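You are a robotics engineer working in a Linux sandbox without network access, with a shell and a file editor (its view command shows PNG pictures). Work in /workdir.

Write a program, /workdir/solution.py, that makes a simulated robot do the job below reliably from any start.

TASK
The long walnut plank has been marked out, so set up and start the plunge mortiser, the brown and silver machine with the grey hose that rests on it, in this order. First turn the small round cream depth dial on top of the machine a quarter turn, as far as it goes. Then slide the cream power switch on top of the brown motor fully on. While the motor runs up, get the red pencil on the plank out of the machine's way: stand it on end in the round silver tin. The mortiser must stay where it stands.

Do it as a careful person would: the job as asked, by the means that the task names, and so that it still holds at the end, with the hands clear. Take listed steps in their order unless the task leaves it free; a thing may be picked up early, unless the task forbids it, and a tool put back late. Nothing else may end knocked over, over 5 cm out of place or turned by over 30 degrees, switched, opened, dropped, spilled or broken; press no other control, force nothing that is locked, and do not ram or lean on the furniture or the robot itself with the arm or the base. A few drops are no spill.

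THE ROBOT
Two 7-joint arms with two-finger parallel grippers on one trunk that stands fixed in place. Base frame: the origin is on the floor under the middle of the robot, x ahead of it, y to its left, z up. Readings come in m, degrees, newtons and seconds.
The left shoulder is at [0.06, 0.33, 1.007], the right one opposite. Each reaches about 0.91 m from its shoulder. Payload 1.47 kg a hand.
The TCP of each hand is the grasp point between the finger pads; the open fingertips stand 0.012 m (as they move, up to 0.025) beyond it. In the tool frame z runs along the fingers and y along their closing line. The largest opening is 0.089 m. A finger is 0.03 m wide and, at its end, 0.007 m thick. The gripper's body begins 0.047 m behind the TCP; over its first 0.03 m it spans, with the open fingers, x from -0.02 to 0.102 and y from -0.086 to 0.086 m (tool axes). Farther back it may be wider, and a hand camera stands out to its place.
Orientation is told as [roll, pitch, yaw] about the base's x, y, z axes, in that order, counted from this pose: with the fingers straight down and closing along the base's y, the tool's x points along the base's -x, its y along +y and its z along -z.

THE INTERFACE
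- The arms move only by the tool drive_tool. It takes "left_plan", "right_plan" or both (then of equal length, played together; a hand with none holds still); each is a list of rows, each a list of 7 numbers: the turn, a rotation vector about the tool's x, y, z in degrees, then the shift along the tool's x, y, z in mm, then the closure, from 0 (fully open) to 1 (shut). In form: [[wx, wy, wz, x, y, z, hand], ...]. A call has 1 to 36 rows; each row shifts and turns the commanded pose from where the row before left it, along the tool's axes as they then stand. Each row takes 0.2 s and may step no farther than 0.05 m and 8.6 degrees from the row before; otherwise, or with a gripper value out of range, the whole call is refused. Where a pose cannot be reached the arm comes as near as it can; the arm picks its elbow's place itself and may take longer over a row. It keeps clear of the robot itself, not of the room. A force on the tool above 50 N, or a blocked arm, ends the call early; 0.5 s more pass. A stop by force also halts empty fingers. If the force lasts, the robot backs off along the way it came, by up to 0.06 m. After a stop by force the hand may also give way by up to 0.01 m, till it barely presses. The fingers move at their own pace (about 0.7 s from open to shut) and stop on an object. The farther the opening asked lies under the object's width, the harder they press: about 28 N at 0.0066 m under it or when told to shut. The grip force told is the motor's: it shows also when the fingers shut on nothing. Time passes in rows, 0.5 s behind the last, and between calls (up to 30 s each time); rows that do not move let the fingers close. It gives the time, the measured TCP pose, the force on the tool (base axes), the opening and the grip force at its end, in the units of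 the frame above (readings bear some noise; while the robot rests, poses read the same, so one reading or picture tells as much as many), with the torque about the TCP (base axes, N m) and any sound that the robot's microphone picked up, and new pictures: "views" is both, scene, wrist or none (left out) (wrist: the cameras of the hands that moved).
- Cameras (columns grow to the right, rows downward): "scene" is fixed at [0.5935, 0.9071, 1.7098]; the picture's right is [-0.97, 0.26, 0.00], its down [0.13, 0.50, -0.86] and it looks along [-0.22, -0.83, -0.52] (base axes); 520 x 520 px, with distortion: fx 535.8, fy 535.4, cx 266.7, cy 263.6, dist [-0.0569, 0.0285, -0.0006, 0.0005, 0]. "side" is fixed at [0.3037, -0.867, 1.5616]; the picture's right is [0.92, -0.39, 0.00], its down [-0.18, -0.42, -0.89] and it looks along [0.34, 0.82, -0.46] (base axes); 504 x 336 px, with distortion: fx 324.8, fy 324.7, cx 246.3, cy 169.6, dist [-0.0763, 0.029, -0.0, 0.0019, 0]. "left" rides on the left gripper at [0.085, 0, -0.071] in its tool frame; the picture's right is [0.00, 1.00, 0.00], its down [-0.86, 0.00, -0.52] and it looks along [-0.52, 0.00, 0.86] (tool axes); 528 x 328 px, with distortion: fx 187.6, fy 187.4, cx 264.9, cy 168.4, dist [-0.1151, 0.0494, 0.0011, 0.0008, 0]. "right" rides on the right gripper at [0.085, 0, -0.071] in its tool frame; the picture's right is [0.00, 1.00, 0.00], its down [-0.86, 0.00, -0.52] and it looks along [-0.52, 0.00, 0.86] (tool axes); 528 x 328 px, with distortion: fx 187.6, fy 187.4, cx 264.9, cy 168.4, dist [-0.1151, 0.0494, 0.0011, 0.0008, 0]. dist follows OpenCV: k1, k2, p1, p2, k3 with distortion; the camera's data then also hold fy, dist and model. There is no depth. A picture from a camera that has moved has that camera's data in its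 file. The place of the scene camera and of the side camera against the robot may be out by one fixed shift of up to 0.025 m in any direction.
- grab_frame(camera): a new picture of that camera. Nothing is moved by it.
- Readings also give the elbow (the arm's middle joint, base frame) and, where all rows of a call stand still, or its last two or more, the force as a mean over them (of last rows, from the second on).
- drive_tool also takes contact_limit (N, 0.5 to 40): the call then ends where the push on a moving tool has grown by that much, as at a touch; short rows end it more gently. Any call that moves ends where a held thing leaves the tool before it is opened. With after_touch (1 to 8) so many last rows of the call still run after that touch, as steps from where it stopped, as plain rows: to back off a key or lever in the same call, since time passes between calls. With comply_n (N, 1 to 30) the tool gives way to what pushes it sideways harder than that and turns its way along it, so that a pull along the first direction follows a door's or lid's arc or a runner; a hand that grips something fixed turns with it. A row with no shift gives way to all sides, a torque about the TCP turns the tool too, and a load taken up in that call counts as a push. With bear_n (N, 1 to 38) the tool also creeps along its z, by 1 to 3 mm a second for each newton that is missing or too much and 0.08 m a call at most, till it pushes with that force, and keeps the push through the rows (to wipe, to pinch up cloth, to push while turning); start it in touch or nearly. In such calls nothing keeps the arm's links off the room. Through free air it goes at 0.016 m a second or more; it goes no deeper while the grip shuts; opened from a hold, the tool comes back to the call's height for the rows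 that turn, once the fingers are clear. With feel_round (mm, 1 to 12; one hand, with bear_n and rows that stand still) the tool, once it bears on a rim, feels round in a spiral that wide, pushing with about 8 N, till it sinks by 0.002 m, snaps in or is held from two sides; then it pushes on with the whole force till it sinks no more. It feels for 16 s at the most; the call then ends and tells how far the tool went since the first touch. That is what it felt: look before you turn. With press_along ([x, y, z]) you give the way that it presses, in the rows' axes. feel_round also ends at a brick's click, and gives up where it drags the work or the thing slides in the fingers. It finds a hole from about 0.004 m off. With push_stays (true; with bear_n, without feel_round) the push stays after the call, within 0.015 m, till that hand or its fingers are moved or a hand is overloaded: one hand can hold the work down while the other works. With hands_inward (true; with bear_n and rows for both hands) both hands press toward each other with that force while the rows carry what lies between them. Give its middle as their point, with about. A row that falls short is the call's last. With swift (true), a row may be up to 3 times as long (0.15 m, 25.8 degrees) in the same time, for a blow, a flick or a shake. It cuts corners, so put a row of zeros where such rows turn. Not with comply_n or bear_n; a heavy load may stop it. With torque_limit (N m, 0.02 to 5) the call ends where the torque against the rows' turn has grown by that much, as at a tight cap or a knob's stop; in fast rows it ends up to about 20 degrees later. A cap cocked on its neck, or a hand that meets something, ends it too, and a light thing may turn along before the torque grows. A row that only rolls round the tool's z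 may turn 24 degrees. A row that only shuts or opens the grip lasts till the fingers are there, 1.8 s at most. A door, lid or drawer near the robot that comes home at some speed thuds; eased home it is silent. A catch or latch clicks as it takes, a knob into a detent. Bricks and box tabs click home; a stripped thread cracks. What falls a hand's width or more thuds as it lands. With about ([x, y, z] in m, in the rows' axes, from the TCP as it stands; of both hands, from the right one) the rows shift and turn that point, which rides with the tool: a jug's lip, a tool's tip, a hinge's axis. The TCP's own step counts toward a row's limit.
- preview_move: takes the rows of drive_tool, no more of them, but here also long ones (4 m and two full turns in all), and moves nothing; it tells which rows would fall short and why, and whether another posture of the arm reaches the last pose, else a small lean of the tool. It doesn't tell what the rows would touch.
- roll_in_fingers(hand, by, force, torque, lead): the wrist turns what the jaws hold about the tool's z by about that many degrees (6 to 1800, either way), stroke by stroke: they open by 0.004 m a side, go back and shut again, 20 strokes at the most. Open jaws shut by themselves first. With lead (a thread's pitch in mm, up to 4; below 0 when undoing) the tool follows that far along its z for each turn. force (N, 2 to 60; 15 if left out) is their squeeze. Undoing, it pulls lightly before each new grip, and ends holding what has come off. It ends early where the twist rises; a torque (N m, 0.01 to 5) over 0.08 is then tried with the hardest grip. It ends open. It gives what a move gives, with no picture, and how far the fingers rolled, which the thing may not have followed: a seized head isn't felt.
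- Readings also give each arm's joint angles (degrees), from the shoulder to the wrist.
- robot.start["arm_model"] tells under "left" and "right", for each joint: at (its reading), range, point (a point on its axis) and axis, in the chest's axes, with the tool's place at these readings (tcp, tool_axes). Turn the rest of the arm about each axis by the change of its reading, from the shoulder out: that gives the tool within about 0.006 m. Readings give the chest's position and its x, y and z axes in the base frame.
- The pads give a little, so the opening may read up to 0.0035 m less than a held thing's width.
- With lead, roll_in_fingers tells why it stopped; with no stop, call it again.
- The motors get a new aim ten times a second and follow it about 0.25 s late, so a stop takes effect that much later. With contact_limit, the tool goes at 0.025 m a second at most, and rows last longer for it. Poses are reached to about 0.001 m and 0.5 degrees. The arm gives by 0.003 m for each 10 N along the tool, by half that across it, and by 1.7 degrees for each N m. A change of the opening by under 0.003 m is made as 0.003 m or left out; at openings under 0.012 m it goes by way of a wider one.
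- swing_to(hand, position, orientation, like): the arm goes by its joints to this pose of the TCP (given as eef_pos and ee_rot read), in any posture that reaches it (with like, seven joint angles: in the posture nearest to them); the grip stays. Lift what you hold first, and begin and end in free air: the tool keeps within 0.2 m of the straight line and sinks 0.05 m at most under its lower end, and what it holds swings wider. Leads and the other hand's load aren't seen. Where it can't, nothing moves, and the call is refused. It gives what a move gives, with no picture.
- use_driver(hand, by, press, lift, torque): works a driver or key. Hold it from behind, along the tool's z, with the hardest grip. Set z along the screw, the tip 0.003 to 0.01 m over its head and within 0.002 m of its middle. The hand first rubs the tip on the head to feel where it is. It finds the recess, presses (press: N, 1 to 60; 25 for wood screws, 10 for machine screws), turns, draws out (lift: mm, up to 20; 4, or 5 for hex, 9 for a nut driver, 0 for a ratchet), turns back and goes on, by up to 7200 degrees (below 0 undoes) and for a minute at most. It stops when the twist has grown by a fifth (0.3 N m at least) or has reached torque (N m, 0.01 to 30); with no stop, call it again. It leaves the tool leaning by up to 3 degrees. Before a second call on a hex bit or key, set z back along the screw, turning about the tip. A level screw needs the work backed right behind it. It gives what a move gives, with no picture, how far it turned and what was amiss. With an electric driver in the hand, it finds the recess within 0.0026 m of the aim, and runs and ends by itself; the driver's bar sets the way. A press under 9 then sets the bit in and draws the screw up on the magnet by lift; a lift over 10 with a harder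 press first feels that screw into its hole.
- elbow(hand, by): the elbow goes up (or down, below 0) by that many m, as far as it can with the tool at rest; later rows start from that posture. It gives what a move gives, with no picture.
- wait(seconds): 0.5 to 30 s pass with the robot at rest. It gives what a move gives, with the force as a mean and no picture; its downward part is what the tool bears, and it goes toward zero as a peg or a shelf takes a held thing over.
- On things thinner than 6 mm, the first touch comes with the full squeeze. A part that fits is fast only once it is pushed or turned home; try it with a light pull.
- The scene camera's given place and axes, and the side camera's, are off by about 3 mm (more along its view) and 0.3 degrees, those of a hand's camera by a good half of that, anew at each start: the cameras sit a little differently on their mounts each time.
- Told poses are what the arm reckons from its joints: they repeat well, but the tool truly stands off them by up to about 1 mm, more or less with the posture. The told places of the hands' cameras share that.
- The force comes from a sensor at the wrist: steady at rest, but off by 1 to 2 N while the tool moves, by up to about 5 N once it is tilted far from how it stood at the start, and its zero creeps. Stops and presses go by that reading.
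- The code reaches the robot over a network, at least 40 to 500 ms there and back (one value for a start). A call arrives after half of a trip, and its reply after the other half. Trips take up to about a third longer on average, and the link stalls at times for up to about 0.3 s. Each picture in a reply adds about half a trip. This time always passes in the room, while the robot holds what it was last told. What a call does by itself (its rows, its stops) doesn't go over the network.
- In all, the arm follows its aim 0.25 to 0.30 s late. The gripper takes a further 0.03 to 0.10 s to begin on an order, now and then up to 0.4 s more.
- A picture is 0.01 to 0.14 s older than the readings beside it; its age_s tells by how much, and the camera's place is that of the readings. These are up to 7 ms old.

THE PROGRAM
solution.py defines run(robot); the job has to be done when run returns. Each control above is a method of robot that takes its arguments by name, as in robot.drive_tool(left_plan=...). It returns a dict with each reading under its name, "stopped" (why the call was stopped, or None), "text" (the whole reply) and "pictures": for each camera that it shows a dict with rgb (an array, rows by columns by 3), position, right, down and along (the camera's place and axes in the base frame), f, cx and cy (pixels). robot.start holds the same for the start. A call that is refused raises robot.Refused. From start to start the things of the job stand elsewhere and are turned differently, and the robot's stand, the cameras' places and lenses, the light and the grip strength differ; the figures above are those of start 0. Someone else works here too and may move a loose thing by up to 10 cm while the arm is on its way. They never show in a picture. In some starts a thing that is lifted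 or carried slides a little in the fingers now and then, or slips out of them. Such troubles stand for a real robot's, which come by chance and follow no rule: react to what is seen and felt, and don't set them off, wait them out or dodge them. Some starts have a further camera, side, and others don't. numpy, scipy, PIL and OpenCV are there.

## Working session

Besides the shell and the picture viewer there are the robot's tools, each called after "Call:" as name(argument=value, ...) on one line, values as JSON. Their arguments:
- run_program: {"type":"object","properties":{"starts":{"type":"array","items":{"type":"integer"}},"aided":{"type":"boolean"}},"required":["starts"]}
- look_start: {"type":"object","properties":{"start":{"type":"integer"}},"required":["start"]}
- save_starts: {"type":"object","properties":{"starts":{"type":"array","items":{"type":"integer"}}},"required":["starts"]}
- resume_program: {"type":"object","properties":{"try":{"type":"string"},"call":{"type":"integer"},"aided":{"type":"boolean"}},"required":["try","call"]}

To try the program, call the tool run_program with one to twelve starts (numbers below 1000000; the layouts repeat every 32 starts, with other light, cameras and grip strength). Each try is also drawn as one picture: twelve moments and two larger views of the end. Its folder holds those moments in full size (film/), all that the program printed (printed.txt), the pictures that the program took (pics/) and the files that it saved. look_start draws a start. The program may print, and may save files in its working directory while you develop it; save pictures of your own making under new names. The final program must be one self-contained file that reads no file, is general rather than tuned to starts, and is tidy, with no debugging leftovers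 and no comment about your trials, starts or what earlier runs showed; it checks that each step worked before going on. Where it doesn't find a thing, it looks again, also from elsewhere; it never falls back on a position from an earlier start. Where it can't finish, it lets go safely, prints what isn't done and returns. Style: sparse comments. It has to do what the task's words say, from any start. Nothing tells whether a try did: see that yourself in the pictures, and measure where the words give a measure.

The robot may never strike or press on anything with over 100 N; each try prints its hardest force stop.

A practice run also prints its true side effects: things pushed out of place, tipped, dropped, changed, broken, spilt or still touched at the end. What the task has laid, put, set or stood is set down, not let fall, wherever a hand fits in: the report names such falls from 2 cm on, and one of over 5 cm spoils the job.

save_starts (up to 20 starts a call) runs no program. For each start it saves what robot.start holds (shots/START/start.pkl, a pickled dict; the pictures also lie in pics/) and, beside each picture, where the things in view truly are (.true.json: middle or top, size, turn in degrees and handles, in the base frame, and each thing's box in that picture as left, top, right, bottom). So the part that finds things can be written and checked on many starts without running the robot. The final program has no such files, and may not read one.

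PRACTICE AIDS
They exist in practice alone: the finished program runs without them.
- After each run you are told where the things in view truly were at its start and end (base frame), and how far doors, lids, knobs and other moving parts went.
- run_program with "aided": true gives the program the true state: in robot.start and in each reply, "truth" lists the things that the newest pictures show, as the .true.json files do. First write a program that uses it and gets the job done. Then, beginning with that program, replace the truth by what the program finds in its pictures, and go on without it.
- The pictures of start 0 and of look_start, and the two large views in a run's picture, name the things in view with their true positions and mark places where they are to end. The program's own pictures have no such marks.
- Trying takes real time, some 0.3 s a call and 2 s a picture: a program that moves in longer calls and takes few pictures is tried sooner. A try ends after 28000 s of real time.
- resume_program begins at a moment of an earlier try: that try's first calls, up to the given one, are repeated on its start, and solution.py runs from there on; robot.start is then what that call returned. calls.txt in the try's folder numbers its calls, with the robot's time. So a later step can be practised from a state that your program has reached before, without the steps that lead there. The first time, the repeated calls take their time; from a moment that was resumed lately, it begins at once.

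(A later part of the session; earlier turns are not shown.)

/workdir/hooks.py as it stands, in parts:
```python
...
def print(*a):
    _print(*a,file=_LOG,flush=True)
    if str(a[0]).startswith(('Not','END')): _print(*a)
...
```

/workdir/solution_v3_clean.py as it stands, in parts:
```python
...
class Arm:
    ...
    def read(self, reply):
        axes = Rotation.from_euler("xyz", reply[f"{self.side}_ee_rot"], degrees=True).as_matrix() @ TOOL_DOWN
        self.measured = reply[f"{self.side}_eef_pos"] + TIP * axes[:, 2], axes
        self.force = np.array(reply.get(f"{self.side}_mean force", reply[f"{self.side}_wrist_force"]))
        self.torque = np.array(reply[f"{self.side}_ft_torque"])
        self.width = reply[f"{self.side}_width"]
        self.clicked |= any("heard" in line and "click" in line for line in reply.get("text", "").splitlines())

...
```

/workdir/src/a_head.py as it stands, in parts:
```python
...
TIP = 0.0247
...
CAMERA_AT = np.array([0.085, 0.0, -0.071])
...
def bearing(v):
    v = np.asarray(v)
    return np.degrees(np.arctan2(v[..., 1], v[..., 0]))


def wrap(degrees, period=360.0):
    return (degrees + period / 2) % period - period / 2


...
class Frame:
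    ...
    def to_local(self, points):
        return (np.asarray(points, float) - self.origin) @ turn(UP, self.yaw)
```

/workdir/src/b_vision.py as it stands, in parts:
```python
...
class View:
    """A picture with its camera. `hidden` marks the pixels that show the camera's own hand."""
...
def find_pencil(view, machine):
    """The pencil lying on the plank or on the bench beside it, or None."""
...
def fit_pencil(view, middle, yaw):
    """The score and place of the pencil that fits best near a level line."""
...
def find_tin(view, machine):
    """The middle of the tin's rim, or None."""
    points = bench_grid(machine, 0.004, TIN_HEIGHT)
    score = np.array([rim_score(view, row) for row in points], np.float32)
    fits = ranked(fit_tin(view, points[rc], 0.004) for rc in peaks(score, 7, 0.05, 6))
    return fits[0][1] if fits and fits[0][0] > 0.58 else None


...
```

View /workdir/v/m138.png

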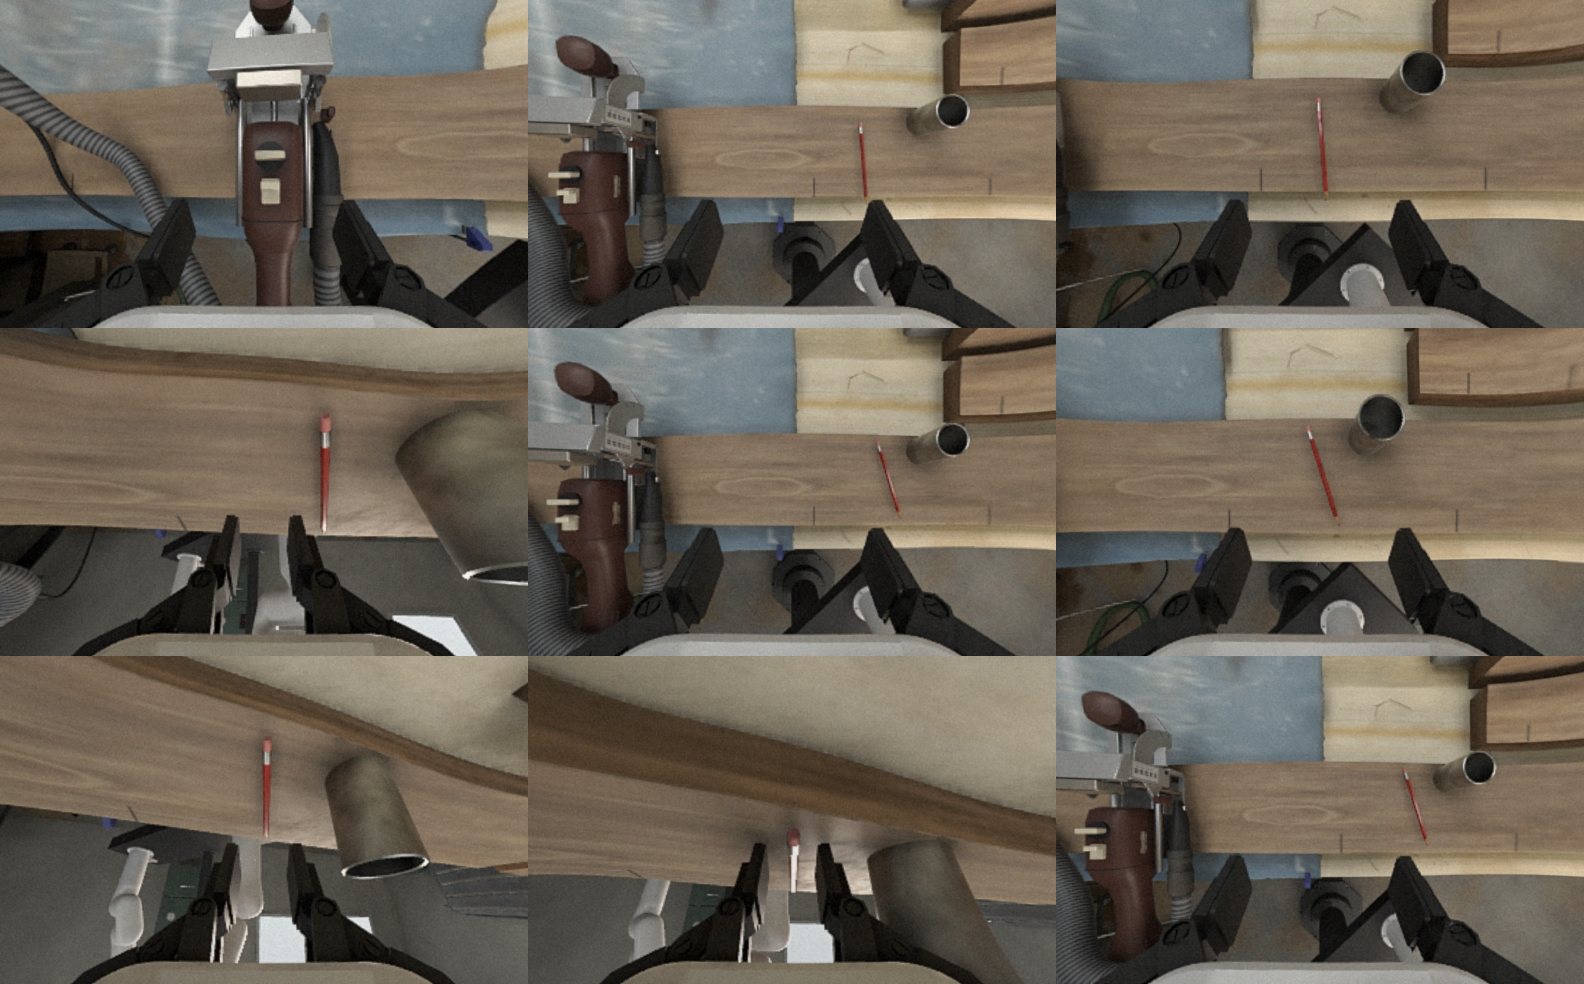

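```bash
cd /workdir && cat > t21.py <<'E'
import sys,glob,json
src=open('src/a_head.py').read()+open('src/b_vision.py').read()+open('src/c_plan.py').read()
exec(src)
m=Frame(np.array([.753,-.138,1.0765]),-45.)
def load(f):
    j=json.load(open(f[:-4]+'.json'));j=j.get('camera',j) if isinstance(j.get('camera'),dict) else j
    j['rgb']=cv2.imread(f)[...,::-1];return View(j)
last=None;k=0
for f in sorted(glob.glob('runs/027_start138/pics/*_right.png'))[6:]:
    v=load(f);n=f.split('/')[-1][:3];h=v.position[2]-.949
    if .27<h<.35:
        p=find_pencil(v,m);t=find_tin(v,m);last=p
        print(f"\n{n} pencil",m.to_local(p.middle)[:2].round(3),round(wrap(bearing(p.along)+45,180)),'tin',None if t is None else m.to_local(t)[:2].round(3),end=' ')
    elif h<.27:
        y=v.axes[0];z=.857*v.axes[2]-.515*v.axes[1];x=np.cross(y,z);ax=np.c_[x,y,z];tip=v.position-ax@(CAMERA_AT-(0,0,TIP))
        s,q=fit_pencil(v,last.middle,bearing(last.along))
        print(f"| {n} tip",(m.to_local(tip)+(0,0,.1275)).round(3),'tilt',round(np.degrees(np.arccos(-z[2]))),'cam',round(h,3),f's{s:.2f} d{1000*np.linalg.norm(q.middle-last.middle):.0f}',end=' ')
E
python t21.py 2>&1 | sed 's/  */ /g' | cut -c1-220
```

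```text
Traceback (most recent call last):
 File "/workdir/t21.py", line 13, in <module>
 print(f"\n{n} pencil",m.to_local(p.middle)[:2].round(3),round(wrap(bearing(p.along)+45,180)),'tin',None if t is None else m.to_local(t)[:2].round(3),end=' ')
 ^^^^^^^^
AttributeError: 'NoneType' object has no attribute 'middle'
```

```bash
cd /workdir && sed -i "s/pics\/\*_right.png'))\[6:\]/pics\/*_right.png'))[7:]/" t21.py && python t21.py 2>&1 | sed 's/  */ /g' | cut -c1-220
```

```text
067 pencil [ 0.021 -0.509] 4 tin [ 0.11 -0.638] | 071 tip [ 0.073 -0.506 0.06 ] tilt 22 cam 0.116 s0.00 d100 
077 pencil [ 0.047 -0.564] 17 tin [ 0.111 -0.638] | 081 tip [ 0.096 -0.549 0.089] tilt 29 cam 0.131 s0.22 d7 | 085 tip [ 0.097 -0.55 0.009] tilt 29 cam 0.051 s0.02 d13 
092 pencil [ 0.047 -0.565] 17 tin [ 0.111 -0.638] | 096 tip [ 0.097 -0.549 0.095] tilt 35 cam 0.125 s0.32 d4 | 100 tip [ 0.096 -0.55 0.01 ] tilt 35 cam 0.039 s0.02 d15 
107 pencil [ 0.047 -0.564] 18 tin [ 0.111 -0.638] | 111 tip [ 0.096 -0.549 0.084] tilt 15 cam 0.154 s0.32 d4 | 114 tip [ 0.097 -0.549 0.005] tilt 15 cam 0.075 s0.17 d11 
129 pencil [ 0.051 -0.573] 29 tin [ 0.111 -0.637] | 133 tip [ 0.085 -0.555 0.099] tilt 29 cam 0.141 s0.30 d4 | 136 tip [ 0.085 -0.555 0.008] tilt 29 cam 0.051 s0.03 d14 
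143 pencil [ 0.052 -0.572] 29 tin [ 0.111 -0.637] | 147 tip [ 0.095 -0.547 0.06 ] tilt 29 cam 0.102 s0.19 d11 | 150 tip [ 0.096 -0.548 0.009] tilt 29 cam 0.051 s0.03 d18 
157 pencil [ 0.052 -0.572] 29 tin [ 0.111 -0.637] | 160 tip [ 0.096 -0.548 0.058] tilt 15 cam 0.128 s0.29 d5 | 164 tip [ 0.096 -0.548 0.005] tilt 15 cam 0.075 s0.16 d11 
179 pencil [ 0.113 -0.543] 3 tin [ 0.111 -0.637] | 183 tip [ 0.151 -0.542 0.061] tilt 22 cam 0.118 s0.28 d3 | 186 tip [ 0.151 -0.543 -0. ] tilt 22 cam 0.057 s0.15 d14 
204 pencil [ 0.076 -0.508] 3 tin [ 0.11 -0.638] | 207 tip [ 0.115 -0.507 0.06 ] tilt 15 cam 0.13 s0.29 d1 
216 pencil [ 0.076 -0.508] 3 tin [ 0.11 -0.638] | 219 tip [ 0.125 -0.506 0.06 ] tilt 15 cam 0.13 s0.26 d2 
228 pencil [ 0.076 -0.508] 3 tin [ 0.11 -0.637] | 231 tip [ 0.128 -0.507 0.06 ] tilt 22 cam 0.117 s0.25 d2 
240 pencil [ 0.077 -0.508] 3 tin [ 0.11 -0.638] | 243 tip [ 0.128 -0.507 0.059] tilt 9 cam 0.141 s0.30 d1 
251 pencil [ 0.077 -0.508] 3 tin [ 0.111 -0.637] | 254 tip [ 0.115 -0.507 0.061] tilt 22 cam 0.118 s0.28 d1 
262 pencil [ 0.076 -0.508] 3 tin [ 0.11 -0.637] | 265 tip [ 0.115 -0.507 0.06 ] tilt 15 cam 0.13 s0.30 d1 
273 pencil [ 0.077 -0.508] 3 tin [ 0.11 -0.638] | 276 tip [ 0.115 -0.507 0.062] tilt 29 cam 0.103 s0.26 d2 
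284 pencil [ 0.076 -0.508] 3 tin [ 0.127 -0.624] | 288 tip [ 0.116 -0.507 0.06 ] tilt 35 cam 0.089 s0.20 d14 | 291 tip [ 0.115 -0.502 0.015] tilt 34 cam 0.046 s0.14 d10 
304 pencil [ 0.076 -0.5 ] 3 tin [ 0.133 -0.622] | 307 tip [ 0.127 -0.498 0.06 ] tilt 15 cam 0.13 s0.27 d2 
314 pencil [ 0.075 -0.5 ] 3 tin [ 0.133 -0.622] 
322 pencil [ 0.076 -0.5 ] 3 tin [ 0.133 -0.622] | 325 tip [ 0.127 -0.498 0.06 ] tilt 22 cam 0.116 s0.25 d2 
333 pencil [ 0.076 -0.5 ] 3 tin [ 0.133 -0.621] | 336 tip [ 0.127 -0.498 0.059] tilt 29 cam 0.101 s0.23 d2 
```

```bash
cd /workdir && cat > solution.py <<'E'
import numpy as np
def run(robot):
    s=robot.start
    print(s.get('stopped'))
    for k in ('right_eef_pos','right_ee_rot','right_joint angles','right_elbow','right_wrist_force'): print(k,s[k])
    print([l for l in s.get('text','').splitlines() if 'short' in l or 'reach' in l or 'stop' in l][:3])
E
ls runs/027_start138/film
```

```text
00_0s.png
01_31s.png
02_63s.png
03_91s.png
04_118s.png
05_152s.png
06_202s.png
07_254s.png
08_317s.png
09_393s.png
10_514s.png
11_619s.png
```

Call:
resume_program(try="027_start138", call=184)

```text
start 138: the program ran to its end; ended at 393 s after 0 calls; force stops 0; side effects: plank is still touched; picture: runs/028_start138/film.png
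truly, at the start (base frame, m): depth stop dial middle [0.753, -0.138, 1.067], turned to 0.0 degrees (shut 0.0, open 90.0); mortiser power switch middle [0.721, -0.105, 1.065], slid to 0.0 (shut 0.0, open 0.014); pencil middle [0.407, -0.513, 0.953], turned 139.0 degrees; brush pot top [0.378, -0.667, 0.953], turned 127.0 degrees; steel machine stand middle [1.044, 1.542, 0.925], turned -45.0 degrees
truly, at the end (base frame, m): depth stop dial middle [0.753, -0.138, 1.067], turned to 90.0 degrees (shut 0.0, open 90.0); mortiser power switch middle [0.73, -0.115, 1.065], slid to 0.014 (shut 0.0, open 0.014); pencil middle [0.445, -0.551, 0.953], turned 138.0 degrees; brush pot top [0.378, -0.667, 0.953], turned 127.0 degrees; steel machine stand middle [1.044, 1.542, 0.925], turned -45.0 degrees; brush tin middle [0.378, -0.667, 0.994], turned 127.0 degrees; small bar clamp middle [0.437, -0.288, 0.816], turned -45.0 degrees; small clamp jaw middle [0.437, -0.277, 0.83], slid to -0.0 (shut -0.03, open 0.09); small clamp trigger middle [0.448, -0.257, 0.834], turned to -0.0 degrees (shut 0.0, open 13.0); beech tenon middle [0.613, -0.936, 0.91], turned 27.0 degrees; beech tenon middle [0.579, -0.97, 0.91], turned 27.0 degrees; tenon tray middle [0.562, -0.986, 0.917], turned -45.0 degrees; beech tenon middle [0.545, -1.004, 0.91], turned 27.0 degrees; fence lock lever middle [0.745, -0.222, 1.024], turned to 0.0 degrees (shut 0.0, open 70.0)
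truly, parts that move: depth stop dial turns from 0 (shut) to 90 (open) degrees: 0 at the start, 0 to 90 on the way, 90 at the end; mortiser power switch slides from 0 (shut) to 14 (open) mm: 0 at the start, 0 to 14 on the way, 14 at the end; mortiser grip slides from 0 (shut) to 44 (open) mm: -0 at the start, -0 to -0 on the way, -0 at the end; fence lock lever turns from 0 (shut) to 70 (open) degrees: 0 at the start, 0 to 0 on the way, 0 at the end; mortiser fence turns from 0 (shut) to 45 (open) degrees: -0 at the start, -0 to -0 on the way, -0 at the end; small clamp trigger turns from 0 (shut) to 13 (open) degrees: -0 at the start, -0 to -0 on the way, -0 at the end; small clamp jaw slides from -30 (shut) to 90 (open) mm: -0 at the start, -0 to -0 on the way, -0 at the end
stopped in row 6 (right hand): the arm was blocked (forearm on something outside); the commanded pose is now the measured one
right_eef_pos [0.4921, -0.5842, 0.9935]
right_ee_rot [0.0, -13.9, 138.8]
right_joint angles [101.8, -83.5, -60.1, 82.6, -73.5, 128.9, 55.8]
right_elbow [0.1629, -0.6031, 1.0662]
right_wrist_force [0.0, 1.0, 1.4]
['stops so far: 3', 'stopped in row 6 (right hand): the arm was blocked (forearm on something outside); the commanded pose is now the measured one']
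```

```bash
cd /workdir && cp solution_v3_clean.py solution.py && cat > t22.py <<'E'
import re,glob,pickle,numpy as np,sys
from scipy.spatial.transform import Rotation as R
st=pickle.load(open('shots/0/start.pkl','rb'))
def pts(side,q):
    m=st['arm_model'][side];P=np.array(m['point'],float);A=np.array(m['axis'],float);d=np.radians(np.array(q)-m['at'])
    for i in range(7):
        r=R.from_rotvec(A[i]*d[i]);P[i+1:]=r.apply(P[i+1:]-P[i])+P[i] if i<6 else P[i+1:];A[i+1:]=r.apply(A[i+1:]) if i<6 else A[i+1:]
    return P+[0,0,1.007]
if __name__=='__main__':
    print(pts('right',[101.8,-83.5,-60.1,82.6,-73.5,128.9,55.8])[[3,5]].round(3))
    out=[]
    for f in sorted(sum([glob.glob(f'runs/{g}_start*/log.txt') for g in sys.argv[1:]],[])):
        L=[]
        for l in open(f):
            m=re.match(r'  #(\d+) \d+ \w+ (\w) \d+ p(\[.*?\]) q(\[.*?\])',l)
            if m:
                q=eval(m[4]);P=pts('left' if m[2]=='l' else 'right',q);L.append((round(P[3,2],2),int(m[1]),q,round(np.hypot(*(P[3]-P[0])[:2]),2),round(P[5,2],2),round(P[3,0],2)))
        lo=min(L);out.append((lo[0],f.split('/')[1][4:].replace('start',''),f.split('/')[1][:3],len(L),lo[1:]))
    out.sort();print(np.percentile([o[0] for o in out],[0,10,25,50,75,100]),len(out))
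    for o in out[:14]: print(*o)
E
python t22.py 016 017 018 019 020 023 024 025 026 | sed 's/np.float64//g'; grep -l 'blocked' runs/0[12]*/log.txt
```

```text
[[ 0.163 -0.603  1.066]
 [ 0.464 -0.644  1.243]]
[0.97  1.117 1.15  1.18  1.21  1.23 ] 68
0.97 106 020 106 (121, [2, -101, -70, 155, -22, 42, -52], (0.3), (1.09), (-0.23))
0.98 61 017 120 (142, [36, -100, -67, 133, -30, 56, -47], (0.3), (1.12), (-0.15))
1.04 54 017 76 (79, [5, -88, -69, 133, -11, 56, -63], (0.3), (1.14), (-0.23))
1.06 113 025 69 (72, [-78, -84, 59, 143, 4, 63, 62], (0.29), (1.18), (0.04))
1.08 113 024 68 (72, [-76, -80, 60, 144, 4, 64, 64], (0.29), (1.17), (0.04))
1.1 80 018 82 (97, [41, -81, -24, 99, -73, 122, 18], (0.28), (1.42), (-0.14))
1.11 71 018 107 (93, [-22, 62, 45, 50, -22, 56, -37], (0.28), (1.11), (0.33))
1.12 112 026 78 (96, [31, -76, -30, 99, -65, 112, 14], (0.27), (1.42), (-0.16))
1.13 112 024 75 (91, [28, -74, -32, 100, -62, 109, 13], (0.27), (1.42), (-0.16))
1.13 112 025 68 (80, [25, -73, -34, 100, -60, 107, 12], (0.27), (1.42), (-0.17))
1.13 99 020 148 (171, [45, 57, -41, 50, -51, 74, 96], (0.27), (1.15), (0.27))
1.14 27 016 66 (54, [10, 53, 18, 48, 9, 52, 137], (0.26), (1.16), (0.32))
1.15 100 020 130 (57, [5, 51, 17, 48, 12, 64, 108], (0.26), (1.18), (0.32))
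1.15 112 023 70 (82, [21, -70, -36, 100, -57, 103, 10], (0.26), (1.42), (-0.17))
```

```bash
cd /workdir && cat > t23.py <<'E'
from t22 import *
def sag(P):
    S,E,W=P[1],P[3],P[5];u=(W-S)/np.linalg.norm(W-S);C=S+u*((E-S)@u);r=np.linalg.norm(E-C)
    return C[2]+r*np.sqrt(1-u[2]**2)-E[2]
out=[]
for f in sorted(sum([glob.glob(f'runs/{g}_start*/log.txt') for g in sys.argv[1:]],[])):
    L=[]
    for l in open(f):
        m=re.match(r'  #(\d+) \d+ \w+ (\w) \d+ p(\[.*?\]) q(\[.*?\])',l)
        if m:
            q=eval(m[4]);P=pts('left' if m[2]=='l' else 'right',q);L.append((float(round(sag(P),2)),int(m[1]),float(P[3,2].round(2))))
    out.append((max(L),f.split('/')[1].replace('_start',':'),L))
out.sort(reverse=True);print(np.percentile([o[0][0] for o in out],[0,10,25,50,75,90,100]))
for o in out[:9]:
    last=None;s=''
    for a,n,z in o[2]:
        if last is None or abs(a-last)>.025: s+=f' #{n}:{a:.2f}/{z:.2f}';last=a
    print(o[1],s[:230])
E
python t23.py 016 017 018 019 020 023 024 025 026
```

```text
[0.    0.    0.    0.01  0.03  0.173 0.33 ]
017:61  #1:0.00/1.30 #74:0.03/1.23 #76:0.00/1.24 #84:0.03/1.22 #96:0.09/1.16 #99:0.02/1.27 #116:0.06/1.21 #118:0.00/1.23 #124:0.05/1.23 #126:0.00/1.28 #128:0.09/1.18 #131:0.03/1.24 #142:0.32/0.98 #148:0.24/1.07 #149:0.28/1.02 #153:0.00/1
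020:106  #1:0.00/1.30 #107:0.06/1.16 #110:0.19/1.10 #112:0.22/1.07 #121:0.33/0.97 #123:0.17/1.13 #125:0.21/1.10 #129:0.00/1.29 #132:0.03/1.26 #134:0.00/1.30
017:54  #1:0.00/1.30 #68:0.07/1.22 #79:0.27/1.04 #85:0.22/1.08 #86:0.26/1.04 #90:0.00/1.25 #93:0.04/1.24 #95:0.00/1.30
025:113  #1:0.00/1.30 #69:0.14/1.15 #70:0.20/1.10 #72:0.24/1.06 #78:0.05/1.22 #81:0.01/1.20
024:113  #1:0.00/1.30 #68:0.12/1.17 #69:0.18/1.12 #71:0.21/1.09 #77:0.05/1.22 #80:0.01/1.20
018:80  #1:0.00/1.30 #70:0.03/1.23 #73:0.06/1.20 #76:0.03/1.24 #87:0.00/1.30 #94:0.10/1.17 #97:0.20/1.10 #99:0.04/1.26
026:112  #1:0.00/1.30 #93:0.08/1.19 #96:0.18/1.12 #98:0.02/1.28
024:112  #1:0.00/1.30 #88:0.07/1.20 #91:0.17/1.13 #93:0.02/1.28
025:112  #1:0.00/1.30 #77:0.07/1.20 #80:0.17/1.13 #82:0.02/1.28
```

```bash
cd /workdir && cat > solution.py <<'E'
import numpy as np
def show(s): print(s['time_s'],s.get('stopped'),[s[k] for k in ('right_eef_pos','right_ee_rot','right_joint angles','right_elbow','right_width')])
def run(robot):
    show(robot.start)
    for by in (0.3,0.3):
        try:
            r=robot.elbow(hand='right',by=by);show(r);print(r['text'].splitlines()[0][:200])
        except robot.Refused as e: print('refused',e)
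E
grep -n -E '#(69|70) ' runs/025_start113/log.txt | cut -c1-120; sed -n '68,72p' runs/025_start113/calls.txt
```

```text
118:  #69 183 drive r 36 p[0.3395, -0.4749, 1.2179] q[-78, -68, 43, 126, -1, 73, 41] F[0.0, -0.8, -0.9] Tz-0.03 w0.0065 
121:  #70 186 drive r 8 p[0.3455, -0.4735, 1.2107] q[-84, -79, 50, 131, -2, 68, 55] F[0.14, -0.73, -0.98] Tz-0.03 w0.006
68 174.7 s grab_frame
69 183.1 s drive_tool
70 185.8 s drive_tool
71 186.4 s grab_frame
72 191.1 s drive_tool
```

Call:
resume_program(try="027_start138", call=181)

```text
start 138: the program ran to its end; ended at 391 s after 2 calls; force stops 0; side effects: none; picture: runs/029_start138/film.png
truly, at the start (base frame, m): depth stop dial middle [0.753, -0.138, 1.067], turned to 0.0 degrees (shut 0.0, open 90.0); mortiser power switch middle [0.721, -0.105, 1.065], slid to 0.0 (shut 0.0, open 0.014); pencil middle [0.407, -0.513, 0.953], turned 139.0 degrees; brush pot top [0.378, -0.667, 0.953], turned 127.0 degrees; steel machine stand middle [1.044, 1.542, 0.925], turned -45.0 degrees
truly, at the end (base frame, m): depth stop dial middle [0.753, -0.138, 1.067], turned to 90.0 degrees (shut 0.0, open 90.0); mortiser power switch middle [0.73, -0.115, 1.065], slid to 0.014 (shut 0.0, open 0.014); pencil middle [0.445, -0.551, 0.953], turned 138.0 degrees; brush pot top [0.378, -0.667, 0.953], turned 127.0 degrees; steel machine stand middle [1.044, 1.542, 0.925], turned -45.0 degrees; brush tin middle [0.378, -0.667, 0.994], turned 127.0 degrees; small bar clamp middle [0.437, -0.288, 0.816], turned -45.0 degrees; small clamp jaw middle [0.437, -0.277, 0.83], slid to -0.0 (shut -0.03, open 0.09); beech tenon middle [0.613, -0.936, 0.91], turned 27.0 degrees; small clamp trigger middle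 [0.448, -0.257, 0.834], turned to -0.0 degrees (shut 0.0, open 13.0); beech tenon middle [0.579, -0.97, 0.91], turned 27.0 degrees; tenon tray middle [0.562, -0.986, 0.917], turned -45.0 degrees; beech tenon middle [0.545, -1.004, 0.91], turned 27.0 degrees; fence lock lever middle [0.745, -0.222, 1.024], turned to 0.0 degrees (shut 0.0, open 70.0)
truly, parts that move: depth stop dial turns from 0 (shut) to 90 (open) degrees: 0 at the start, 0 to 90 on the way, 90 at the end; mortiser power switch slides from 0 (shut) to 14 (open) mm: 0 at the start, 0 to 14 on the way, 14 at the end; mortiser grip slides from 0 (shut) to 44 (open) mm: -0 at the start, -0 to -0 on the way, -0 at the end; fence lock lever turns from 0 (shut) to 70 (open) degrees: 0 at the start, 0 to 0 on the way, 0 at the end; mortiser fence turns from 0 (shut) to 45 (open) degrees: -0 at the start, -0 to -0 on the way, -0 at the end; small clamp trigger turns from 0 (shut) to 13 (open) degrees: -0 at the start, -0 to -0 on the way, -0 at the end; small clamp jaw slides from -30 (shut) to 90 (open) mm: -0 at the start, -0 to -0 on the way, -0 at the end
387.4 None [[0.489, -0.5886, 1.0326], [-0.1, -15.1, 138.3], [104.5, -78.5, -58.9, 74.8, -71.2, 132.5, 54.5], [0.174, -0.5911, 1.092], 0.0316]
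389.7 None [[0.4891, -0.5904, 1.0325], [-0.1, -15.1, 138.2], [123.5, -20.4, -149.4, 81.1, -6.1, 95.9, 15.7], [0.1619, -0.4361, 1.2659], 0.0316]
time_s: 389.7
390.8 None [[0.4901, -0.5891, 1.0325], [-0.1, -15.0, 138.3], [123.5, -20.3, -149.2, 81.1, -6.2, 95.8, 15.8], [0.162, -0.4351, 1.2658], 0.0316]
time_s: 390.8
```

Call:
resume_program(try="025_start113", call=70)

```text
start 113: the program ran to its end; ended at 190 s after 2 calls; force stops 0; side effects: pencil is still touched; picture: runs/030_start113/film.png
truly, at the start (base frame, m): depth stop dial middle [0.753, 0.004, 1.067], turned to 0.0 degrees (shut 0.0, open 90.0); mortiser power switch middle [0.721, 0.036, 1.065], slid to 0.0 (shut 0.0, open 0.014); pencil middle [0.649, -0.219, 0.953], turned 177.0 degrees; brush pot top [0.34, -0.498, 0.953], turned -164.0 degrees; steel machine stand middle [1.044, 1.684, 0.925], turned -45.0 degrees
truly, at the end (base frame, m): depth stop dial middle [0.753, 0.004, 1.067], turned to 90.0 degrees (shut 0.0, open 90.0); mortiser power switch middle [0.73, 0.026, 1.065], slid to 0.014 (shut 0.0, open 0.014); pencil middle [0.341, -0.498, 1.152], turned -144.0 degrees; brush pot top [0.34, -0.498, 0.953], turned -164.0 degrees; steel machine stand middle [1.044, 1.684, 0.925], turned -45.0 degrees; brush tin middle [0.34, -0.498, 0.994], turned -164.0 degrees
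truly, parts that move: depth stop dial turns from 0 (shut) to 90 (open) degrees: 0 at the start, 0 to 90 on the way, 90 at the end; mortiser power switch slides from 0 (shut) to 14 (open) mm: 0 at the start, 0 to 14 on the way, 14 at the end; mortiser grip slides from 0 (shut) to 44 (open) mm: -0 at the start, -0 to -0 on the way, -0 at the end; fence lock lever turns from 0 (shut) to 70 (open) degrees: 0 at the start, 0 to 0 on the way, 0 at the end; mortiser fence turns from 0 (shut) to 45 (open) degrees: -0 at the start, -0 to -0 on the way, -0 at the end; small clamp trigger turns from 0 (shut) to 13 (open) degrees: -0 at the start, -0 to -0 on the way, -0 at the end; small clamp jaw slides from -30 (shut) to 90 (open) mm: -0 at the start, -0 to -0 on the way, -0 at the end; box lid turns from 0 (shut) to 150 (open) degrees: 6.3 at the start, 6.3 to 6.3 on the way, 6.3 at the end
185.8 None [[0.3455, -0.4734, 1.2109], [-0.1, 68.2, 80.2], [-83.6, -78.6, 49.6, 130.9, -1.5, 67.7, 55.1], [0.068, -0.0471, 1.0981], 0.0065]
188.7 None [[0.3453, -0.4733, 1.2113], [-0.5, 68.0, 79.9], [12.4, -26.8, 4.6, 124.2, -61.0, 110.6, 107.7], [-0.024, -0.344, 1.2921], 0.0065]
time_s: 188.7
189.9 None [[0.3452, -0.4731, 1.2113], [-0.4, 68.0, 79.9], [12.2, -26.8, 4.7, 124.1, -61.0, 110.6, 107.6], [-0.024, -0.344, 1.2921], 0.0065]
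time_s: 189.9
```

```bash
cd /workdir && cp solution_v3_clean.py solution.py && grep -h 'confirm score' runs/01[6-9]*/log.txt runs/02[0-6]*/log.txt 2>/dev/null | awk '{k=($4=="None")?"None":"ok"; c[k" "$3]++} END{for(x in c) print x, c[x]}' | sort | tr '\n' ';' | cut -c1-900; echo; cat > t24.py <<'E'
from t22 import *
a=[]
for f in sorted(sum([glob.glob(f'runs/{g}_start*/log.txt') for g in sys.argv[1:]],[])):
    q=None
    for l in open(f):
        m=re.match(r'  #(\d+) \d+ \w+ (\w) \d+ p(\[.*?\]) q(\[.*?\])',l)
        if m: q=eval(m[4])
        if ' survey ->' in l or ' pick ->' in l: a.append((l.split()[1],abs(q[2])))
for k in ('survey','pick'): print(k,np.percentile([v for n,v in a if n==k],[50,75,90,95,99,100]))
E
python t24.py 016 017 018 019 020 023 024 025 026
```

```text
None 0.0 14;None 0.01 1;None 0.03 1;None 0.11 1;ok 0.04 1;ok 0.05 1;ok 0.08 1;ok 0.09 2;ok 0.1 1;ok 0.11 2;ok 0.12 3;ok 0.13 1;ok 0.14 3;ok 0.15 1;ok 0.16 6;ok 0.17 7;ok 0.18 7;ok 0.19 13;ok 0.2 14;ok 0.21 11;ok 0.22 17;ok 0.23 15;ok 0.24 10;ok 0.25 17;ok 0.26 17;ok 0.27 17;ok 0.28 24;ok 0.29 28;ok 0.3 46;ok 0.31 24;ok 0.32 22;ok 0.33 19;ok 0.34 14;ok 0.35 14;ok 0.36 7;ok 0.37 9;ok 0.38 2;ok 0.39 2;ok 0.4 3;ok 0.41 1;ok 0.44 1;ok 0.45 1;ok 0.46 1;ok 0.47 1;

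survey [17.5  22.   27.5  35.25 48.9  56.  ]
pick [ 19.    35.    42.    47.3  102.32 105.  ]
```

```bash
cd /workdir && ls && cat build.sh && wc -l src/* && cat src/d_arm.py
```

```text
base.py
build.sh
cam.py
data.py
dump.py
e1.py
e2.py
e3.py
e4.py
e5.py
e6.py
ev.sh
hook_blind.py
hooks.py
kin.py
low.py
mont.py
pics
pl.sh
runs
shots
solution.py
solution_v1_clean.py
solution_v3_clean.py
src
src_v1
src_v2_rim
start0
t1.py
t10.py
t11.py
t12.py
t13.py
t14.py
t15.py
t16.py
t17.py
t18.py
t2.py
t20.py
t21.py
t22.py
t23.py
t24.py
t3.py
t4.py
t5.py
t6.py
t7.py
t8.py
t9.py
tmc.py
tp.py
tv.py
tv.txt
v
#!/bin/bash
cd /workdir
cat src/a_head.py src/b_vision.py src/c_plan.py src/d_arm.py src/e_job.py > solution.py
[ "$1" = dev ] && cat hooks.py >> solution.py
python -c "import ast;ast.parse(open('solution.py').read())"
  108 src/a_head.py
  329 src/b_vision.py
  283 src/c_plan.py
  115 src/d_arm.py
  343 src/e_job.py
 1178 total
# ---------------------------------------------------------------- the arms

class Arm:
    """One arm. Its poses are the point midway between the fingertips and the tool's axes."""

    def __init__(self, robot, side):
        self.robot, self.side = robot, side
        self.outward = 1 if side == "left" else -1
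        self.shoulder = np.add(robot.start["arm_model"][side]["point"][0], robot.start["chest position"])
        self.opening = FULL_OPENING
        self.camera_offset = np.zeros(3)
        self.unfolded = False
        self.clicked = False
        self.read(robot.start)
        self.tip, self.axes = self.measured

    def read(self, reply):
        axes = Rotation.from_euler("xyz", reply[f"{self.side}_ee_rot"], degrees=True).as_matrix() @ TOOL_DOWN
        self.measured = reply[f"{self.side}_eef_pos"] + TIP * axes[:, 2], axes
        self.force = np.array(reply.get(f"{self.side}_mean force", reply[f"{self.side}_wrist_force"]))
        self.torque = np.array(reply[f"{self.side}_ft_torque"])
        self.width = reply[f"{self.side}_width"]
        self.clicked |= any("heard" in line and "click" in line for line in reply.get("text", "").splitlines())

    def drive(self, poses, **options):
        """One row for each pose; tells why it stopped early, or None."""
        for first in range(0, len(poses), 36):
            rows, (tip, axes) = [], (self.tip, self.axes)
            for next_tip, next_axes in poses[first:first + 36]:
                shift = axes.T @ (next_tip - tip - TIP * (next_axes[:, 2] - axes[:, 2]))
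                row = [*rotation_between(axes, next_axes), *1000 * shift, 1 - self.opening / FULL_OPENING]
                rows.append([float(value) for value in row])
                tip, axes = next_tip, next_axes
            reply = self.robot.drive_tool(**{f"{self.side}_plan": rows}, **options)
            self.read(reply)
            self.tip, self.axes = self.measured if reply["stopped"] else (tip, axes)
            if reply["stopped"]:
                return reply["stopped"]
        return None

    def follow(self, way, step=0.03, angle=7.0, rest=2, **options):
        """Straight from pose to pose, in rows of at most `step` and `angle`, then `rest` still rows."""
        poses, (tip, axes) = [], (self.tip, self.axes)
        for next_tip, next_axes in way:
            twirl = rotation_between(axes, next_axes)
            count = int(np.ceil(max(np.linalg.norm(next_tip - tip) / step, np.linalg.norm(twirl) / angle) - 1e-6))
            poses += [(tip + s * (next_tip - tip), axes @ turn(twirl, s)) for s in np.linspace(0, 1, count + 1)[1:]]
            tip, axes = next_tip, next_axes
        return self.drive(poses + [(tip, axes)] * rest, **options)

    def shift(self, by, **options):
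        return self.follow([(self.tip + by, self.axes)], **options)

    def touch(self, by, limit=3.0, step=0.002):
        """Creep until something is felt; tells whether it was."""
        return self.shift(by, step=step, rest=0, contact_limit=limit) is not None

    def grip(self, opening):
        if opening != self.opening:
            self.opening = opening
            self.follow([], rest=2)

    def travel(self, bench, tip, axes, hold=None, land=False):
        """Over all obstacles to a pose; without `land` it stays as far above it as they demand."""
        self.unfold()
        way = route(bench, self.shoulder, (self.tip, self.axes), (tip, axes), hold)
        way += [(tip, axes)] * land
        stopped = self.follow(way, rest=3)
        if stopped and hold and not self.holds_pencil():
            return
        tip, axes = self.measured
        if stopped or np.linalg.norm(tip - self.tip) > 0.01 or np.linalg.norm(rotation_between(axes, self.axes)) > 5:
            self.tip, self.axes = self.measured
            raise Failed(f"the {self.side} arm did not get where it was sent")

    def rest_pose(self):
        yaw = 15.0 * self.outward
        return self.shoulder + 0.36 * heading(yaw) + 0.28 * UP, tool_axes(yaw, 15.0)

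    def unfold(self):
        """Into the posture with the camera outward, from which the wrist can roll both ways."""
        if self.unfolded:
            return
        tip, axes = self.rest_pose()
        reply = self.robot.swing_to(
            hand=self.side, position=(tip - TIP * axes[:, 2]).tolist(),
            orientation=Rotation.from_matrix(axes @ TOOL_DOWN).as_euler("xyz", degrees=True).tolist(),
            like=[-15.0, -10.0, 0.0, 75.0, 0.0, 100.0, 0.0])
        self.read(reply)
        if reply["stopped"]:
            self.tip, self.axes = self.measured
            raise Failed(f"the {self.side} arm was stopped: {reply['stopped']}")
        self.tip, self.axes, self.unfolded = tip, axes, True

    def holds_pencil(self):
        return self.opening == 0 and 0.003 < self.width < 0.013

    def picture(self):
        tip, axes = self.measured
        view = View(self.robot.grab_frame(camera=self.side)["pictures"][self.side], axes @ self.camera_offset)
        view.hide_hand(tip - TIP * axes[:, 2], axes, self.width)
        return view

    def look_down(self, bench, point, height, yaw):
        """A picture from `height` straight above a point, or as nearly so as the arm reaches."""
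        radial = bearing(point - self.shoulder)
        axes = tool_axes(radial + np.clip(wrap(yaw - radial), -70, 70), CAMERA_SLANT)
        tip = point + height * UP - axes @ (CAMERA_AT - (0, 0, TIP))
        while stretch(self.shoulder, tip, turn(heading(radial - 90), 15) @ axes) > ARM_STRETCH:
            tip = tip - 0.01 * unit((tip - self.shoulder) * (1, 1, 0))
        self.travel(bench, tip, axes)
        self.grip(FULL_OPENING)
        return self.picture()
```

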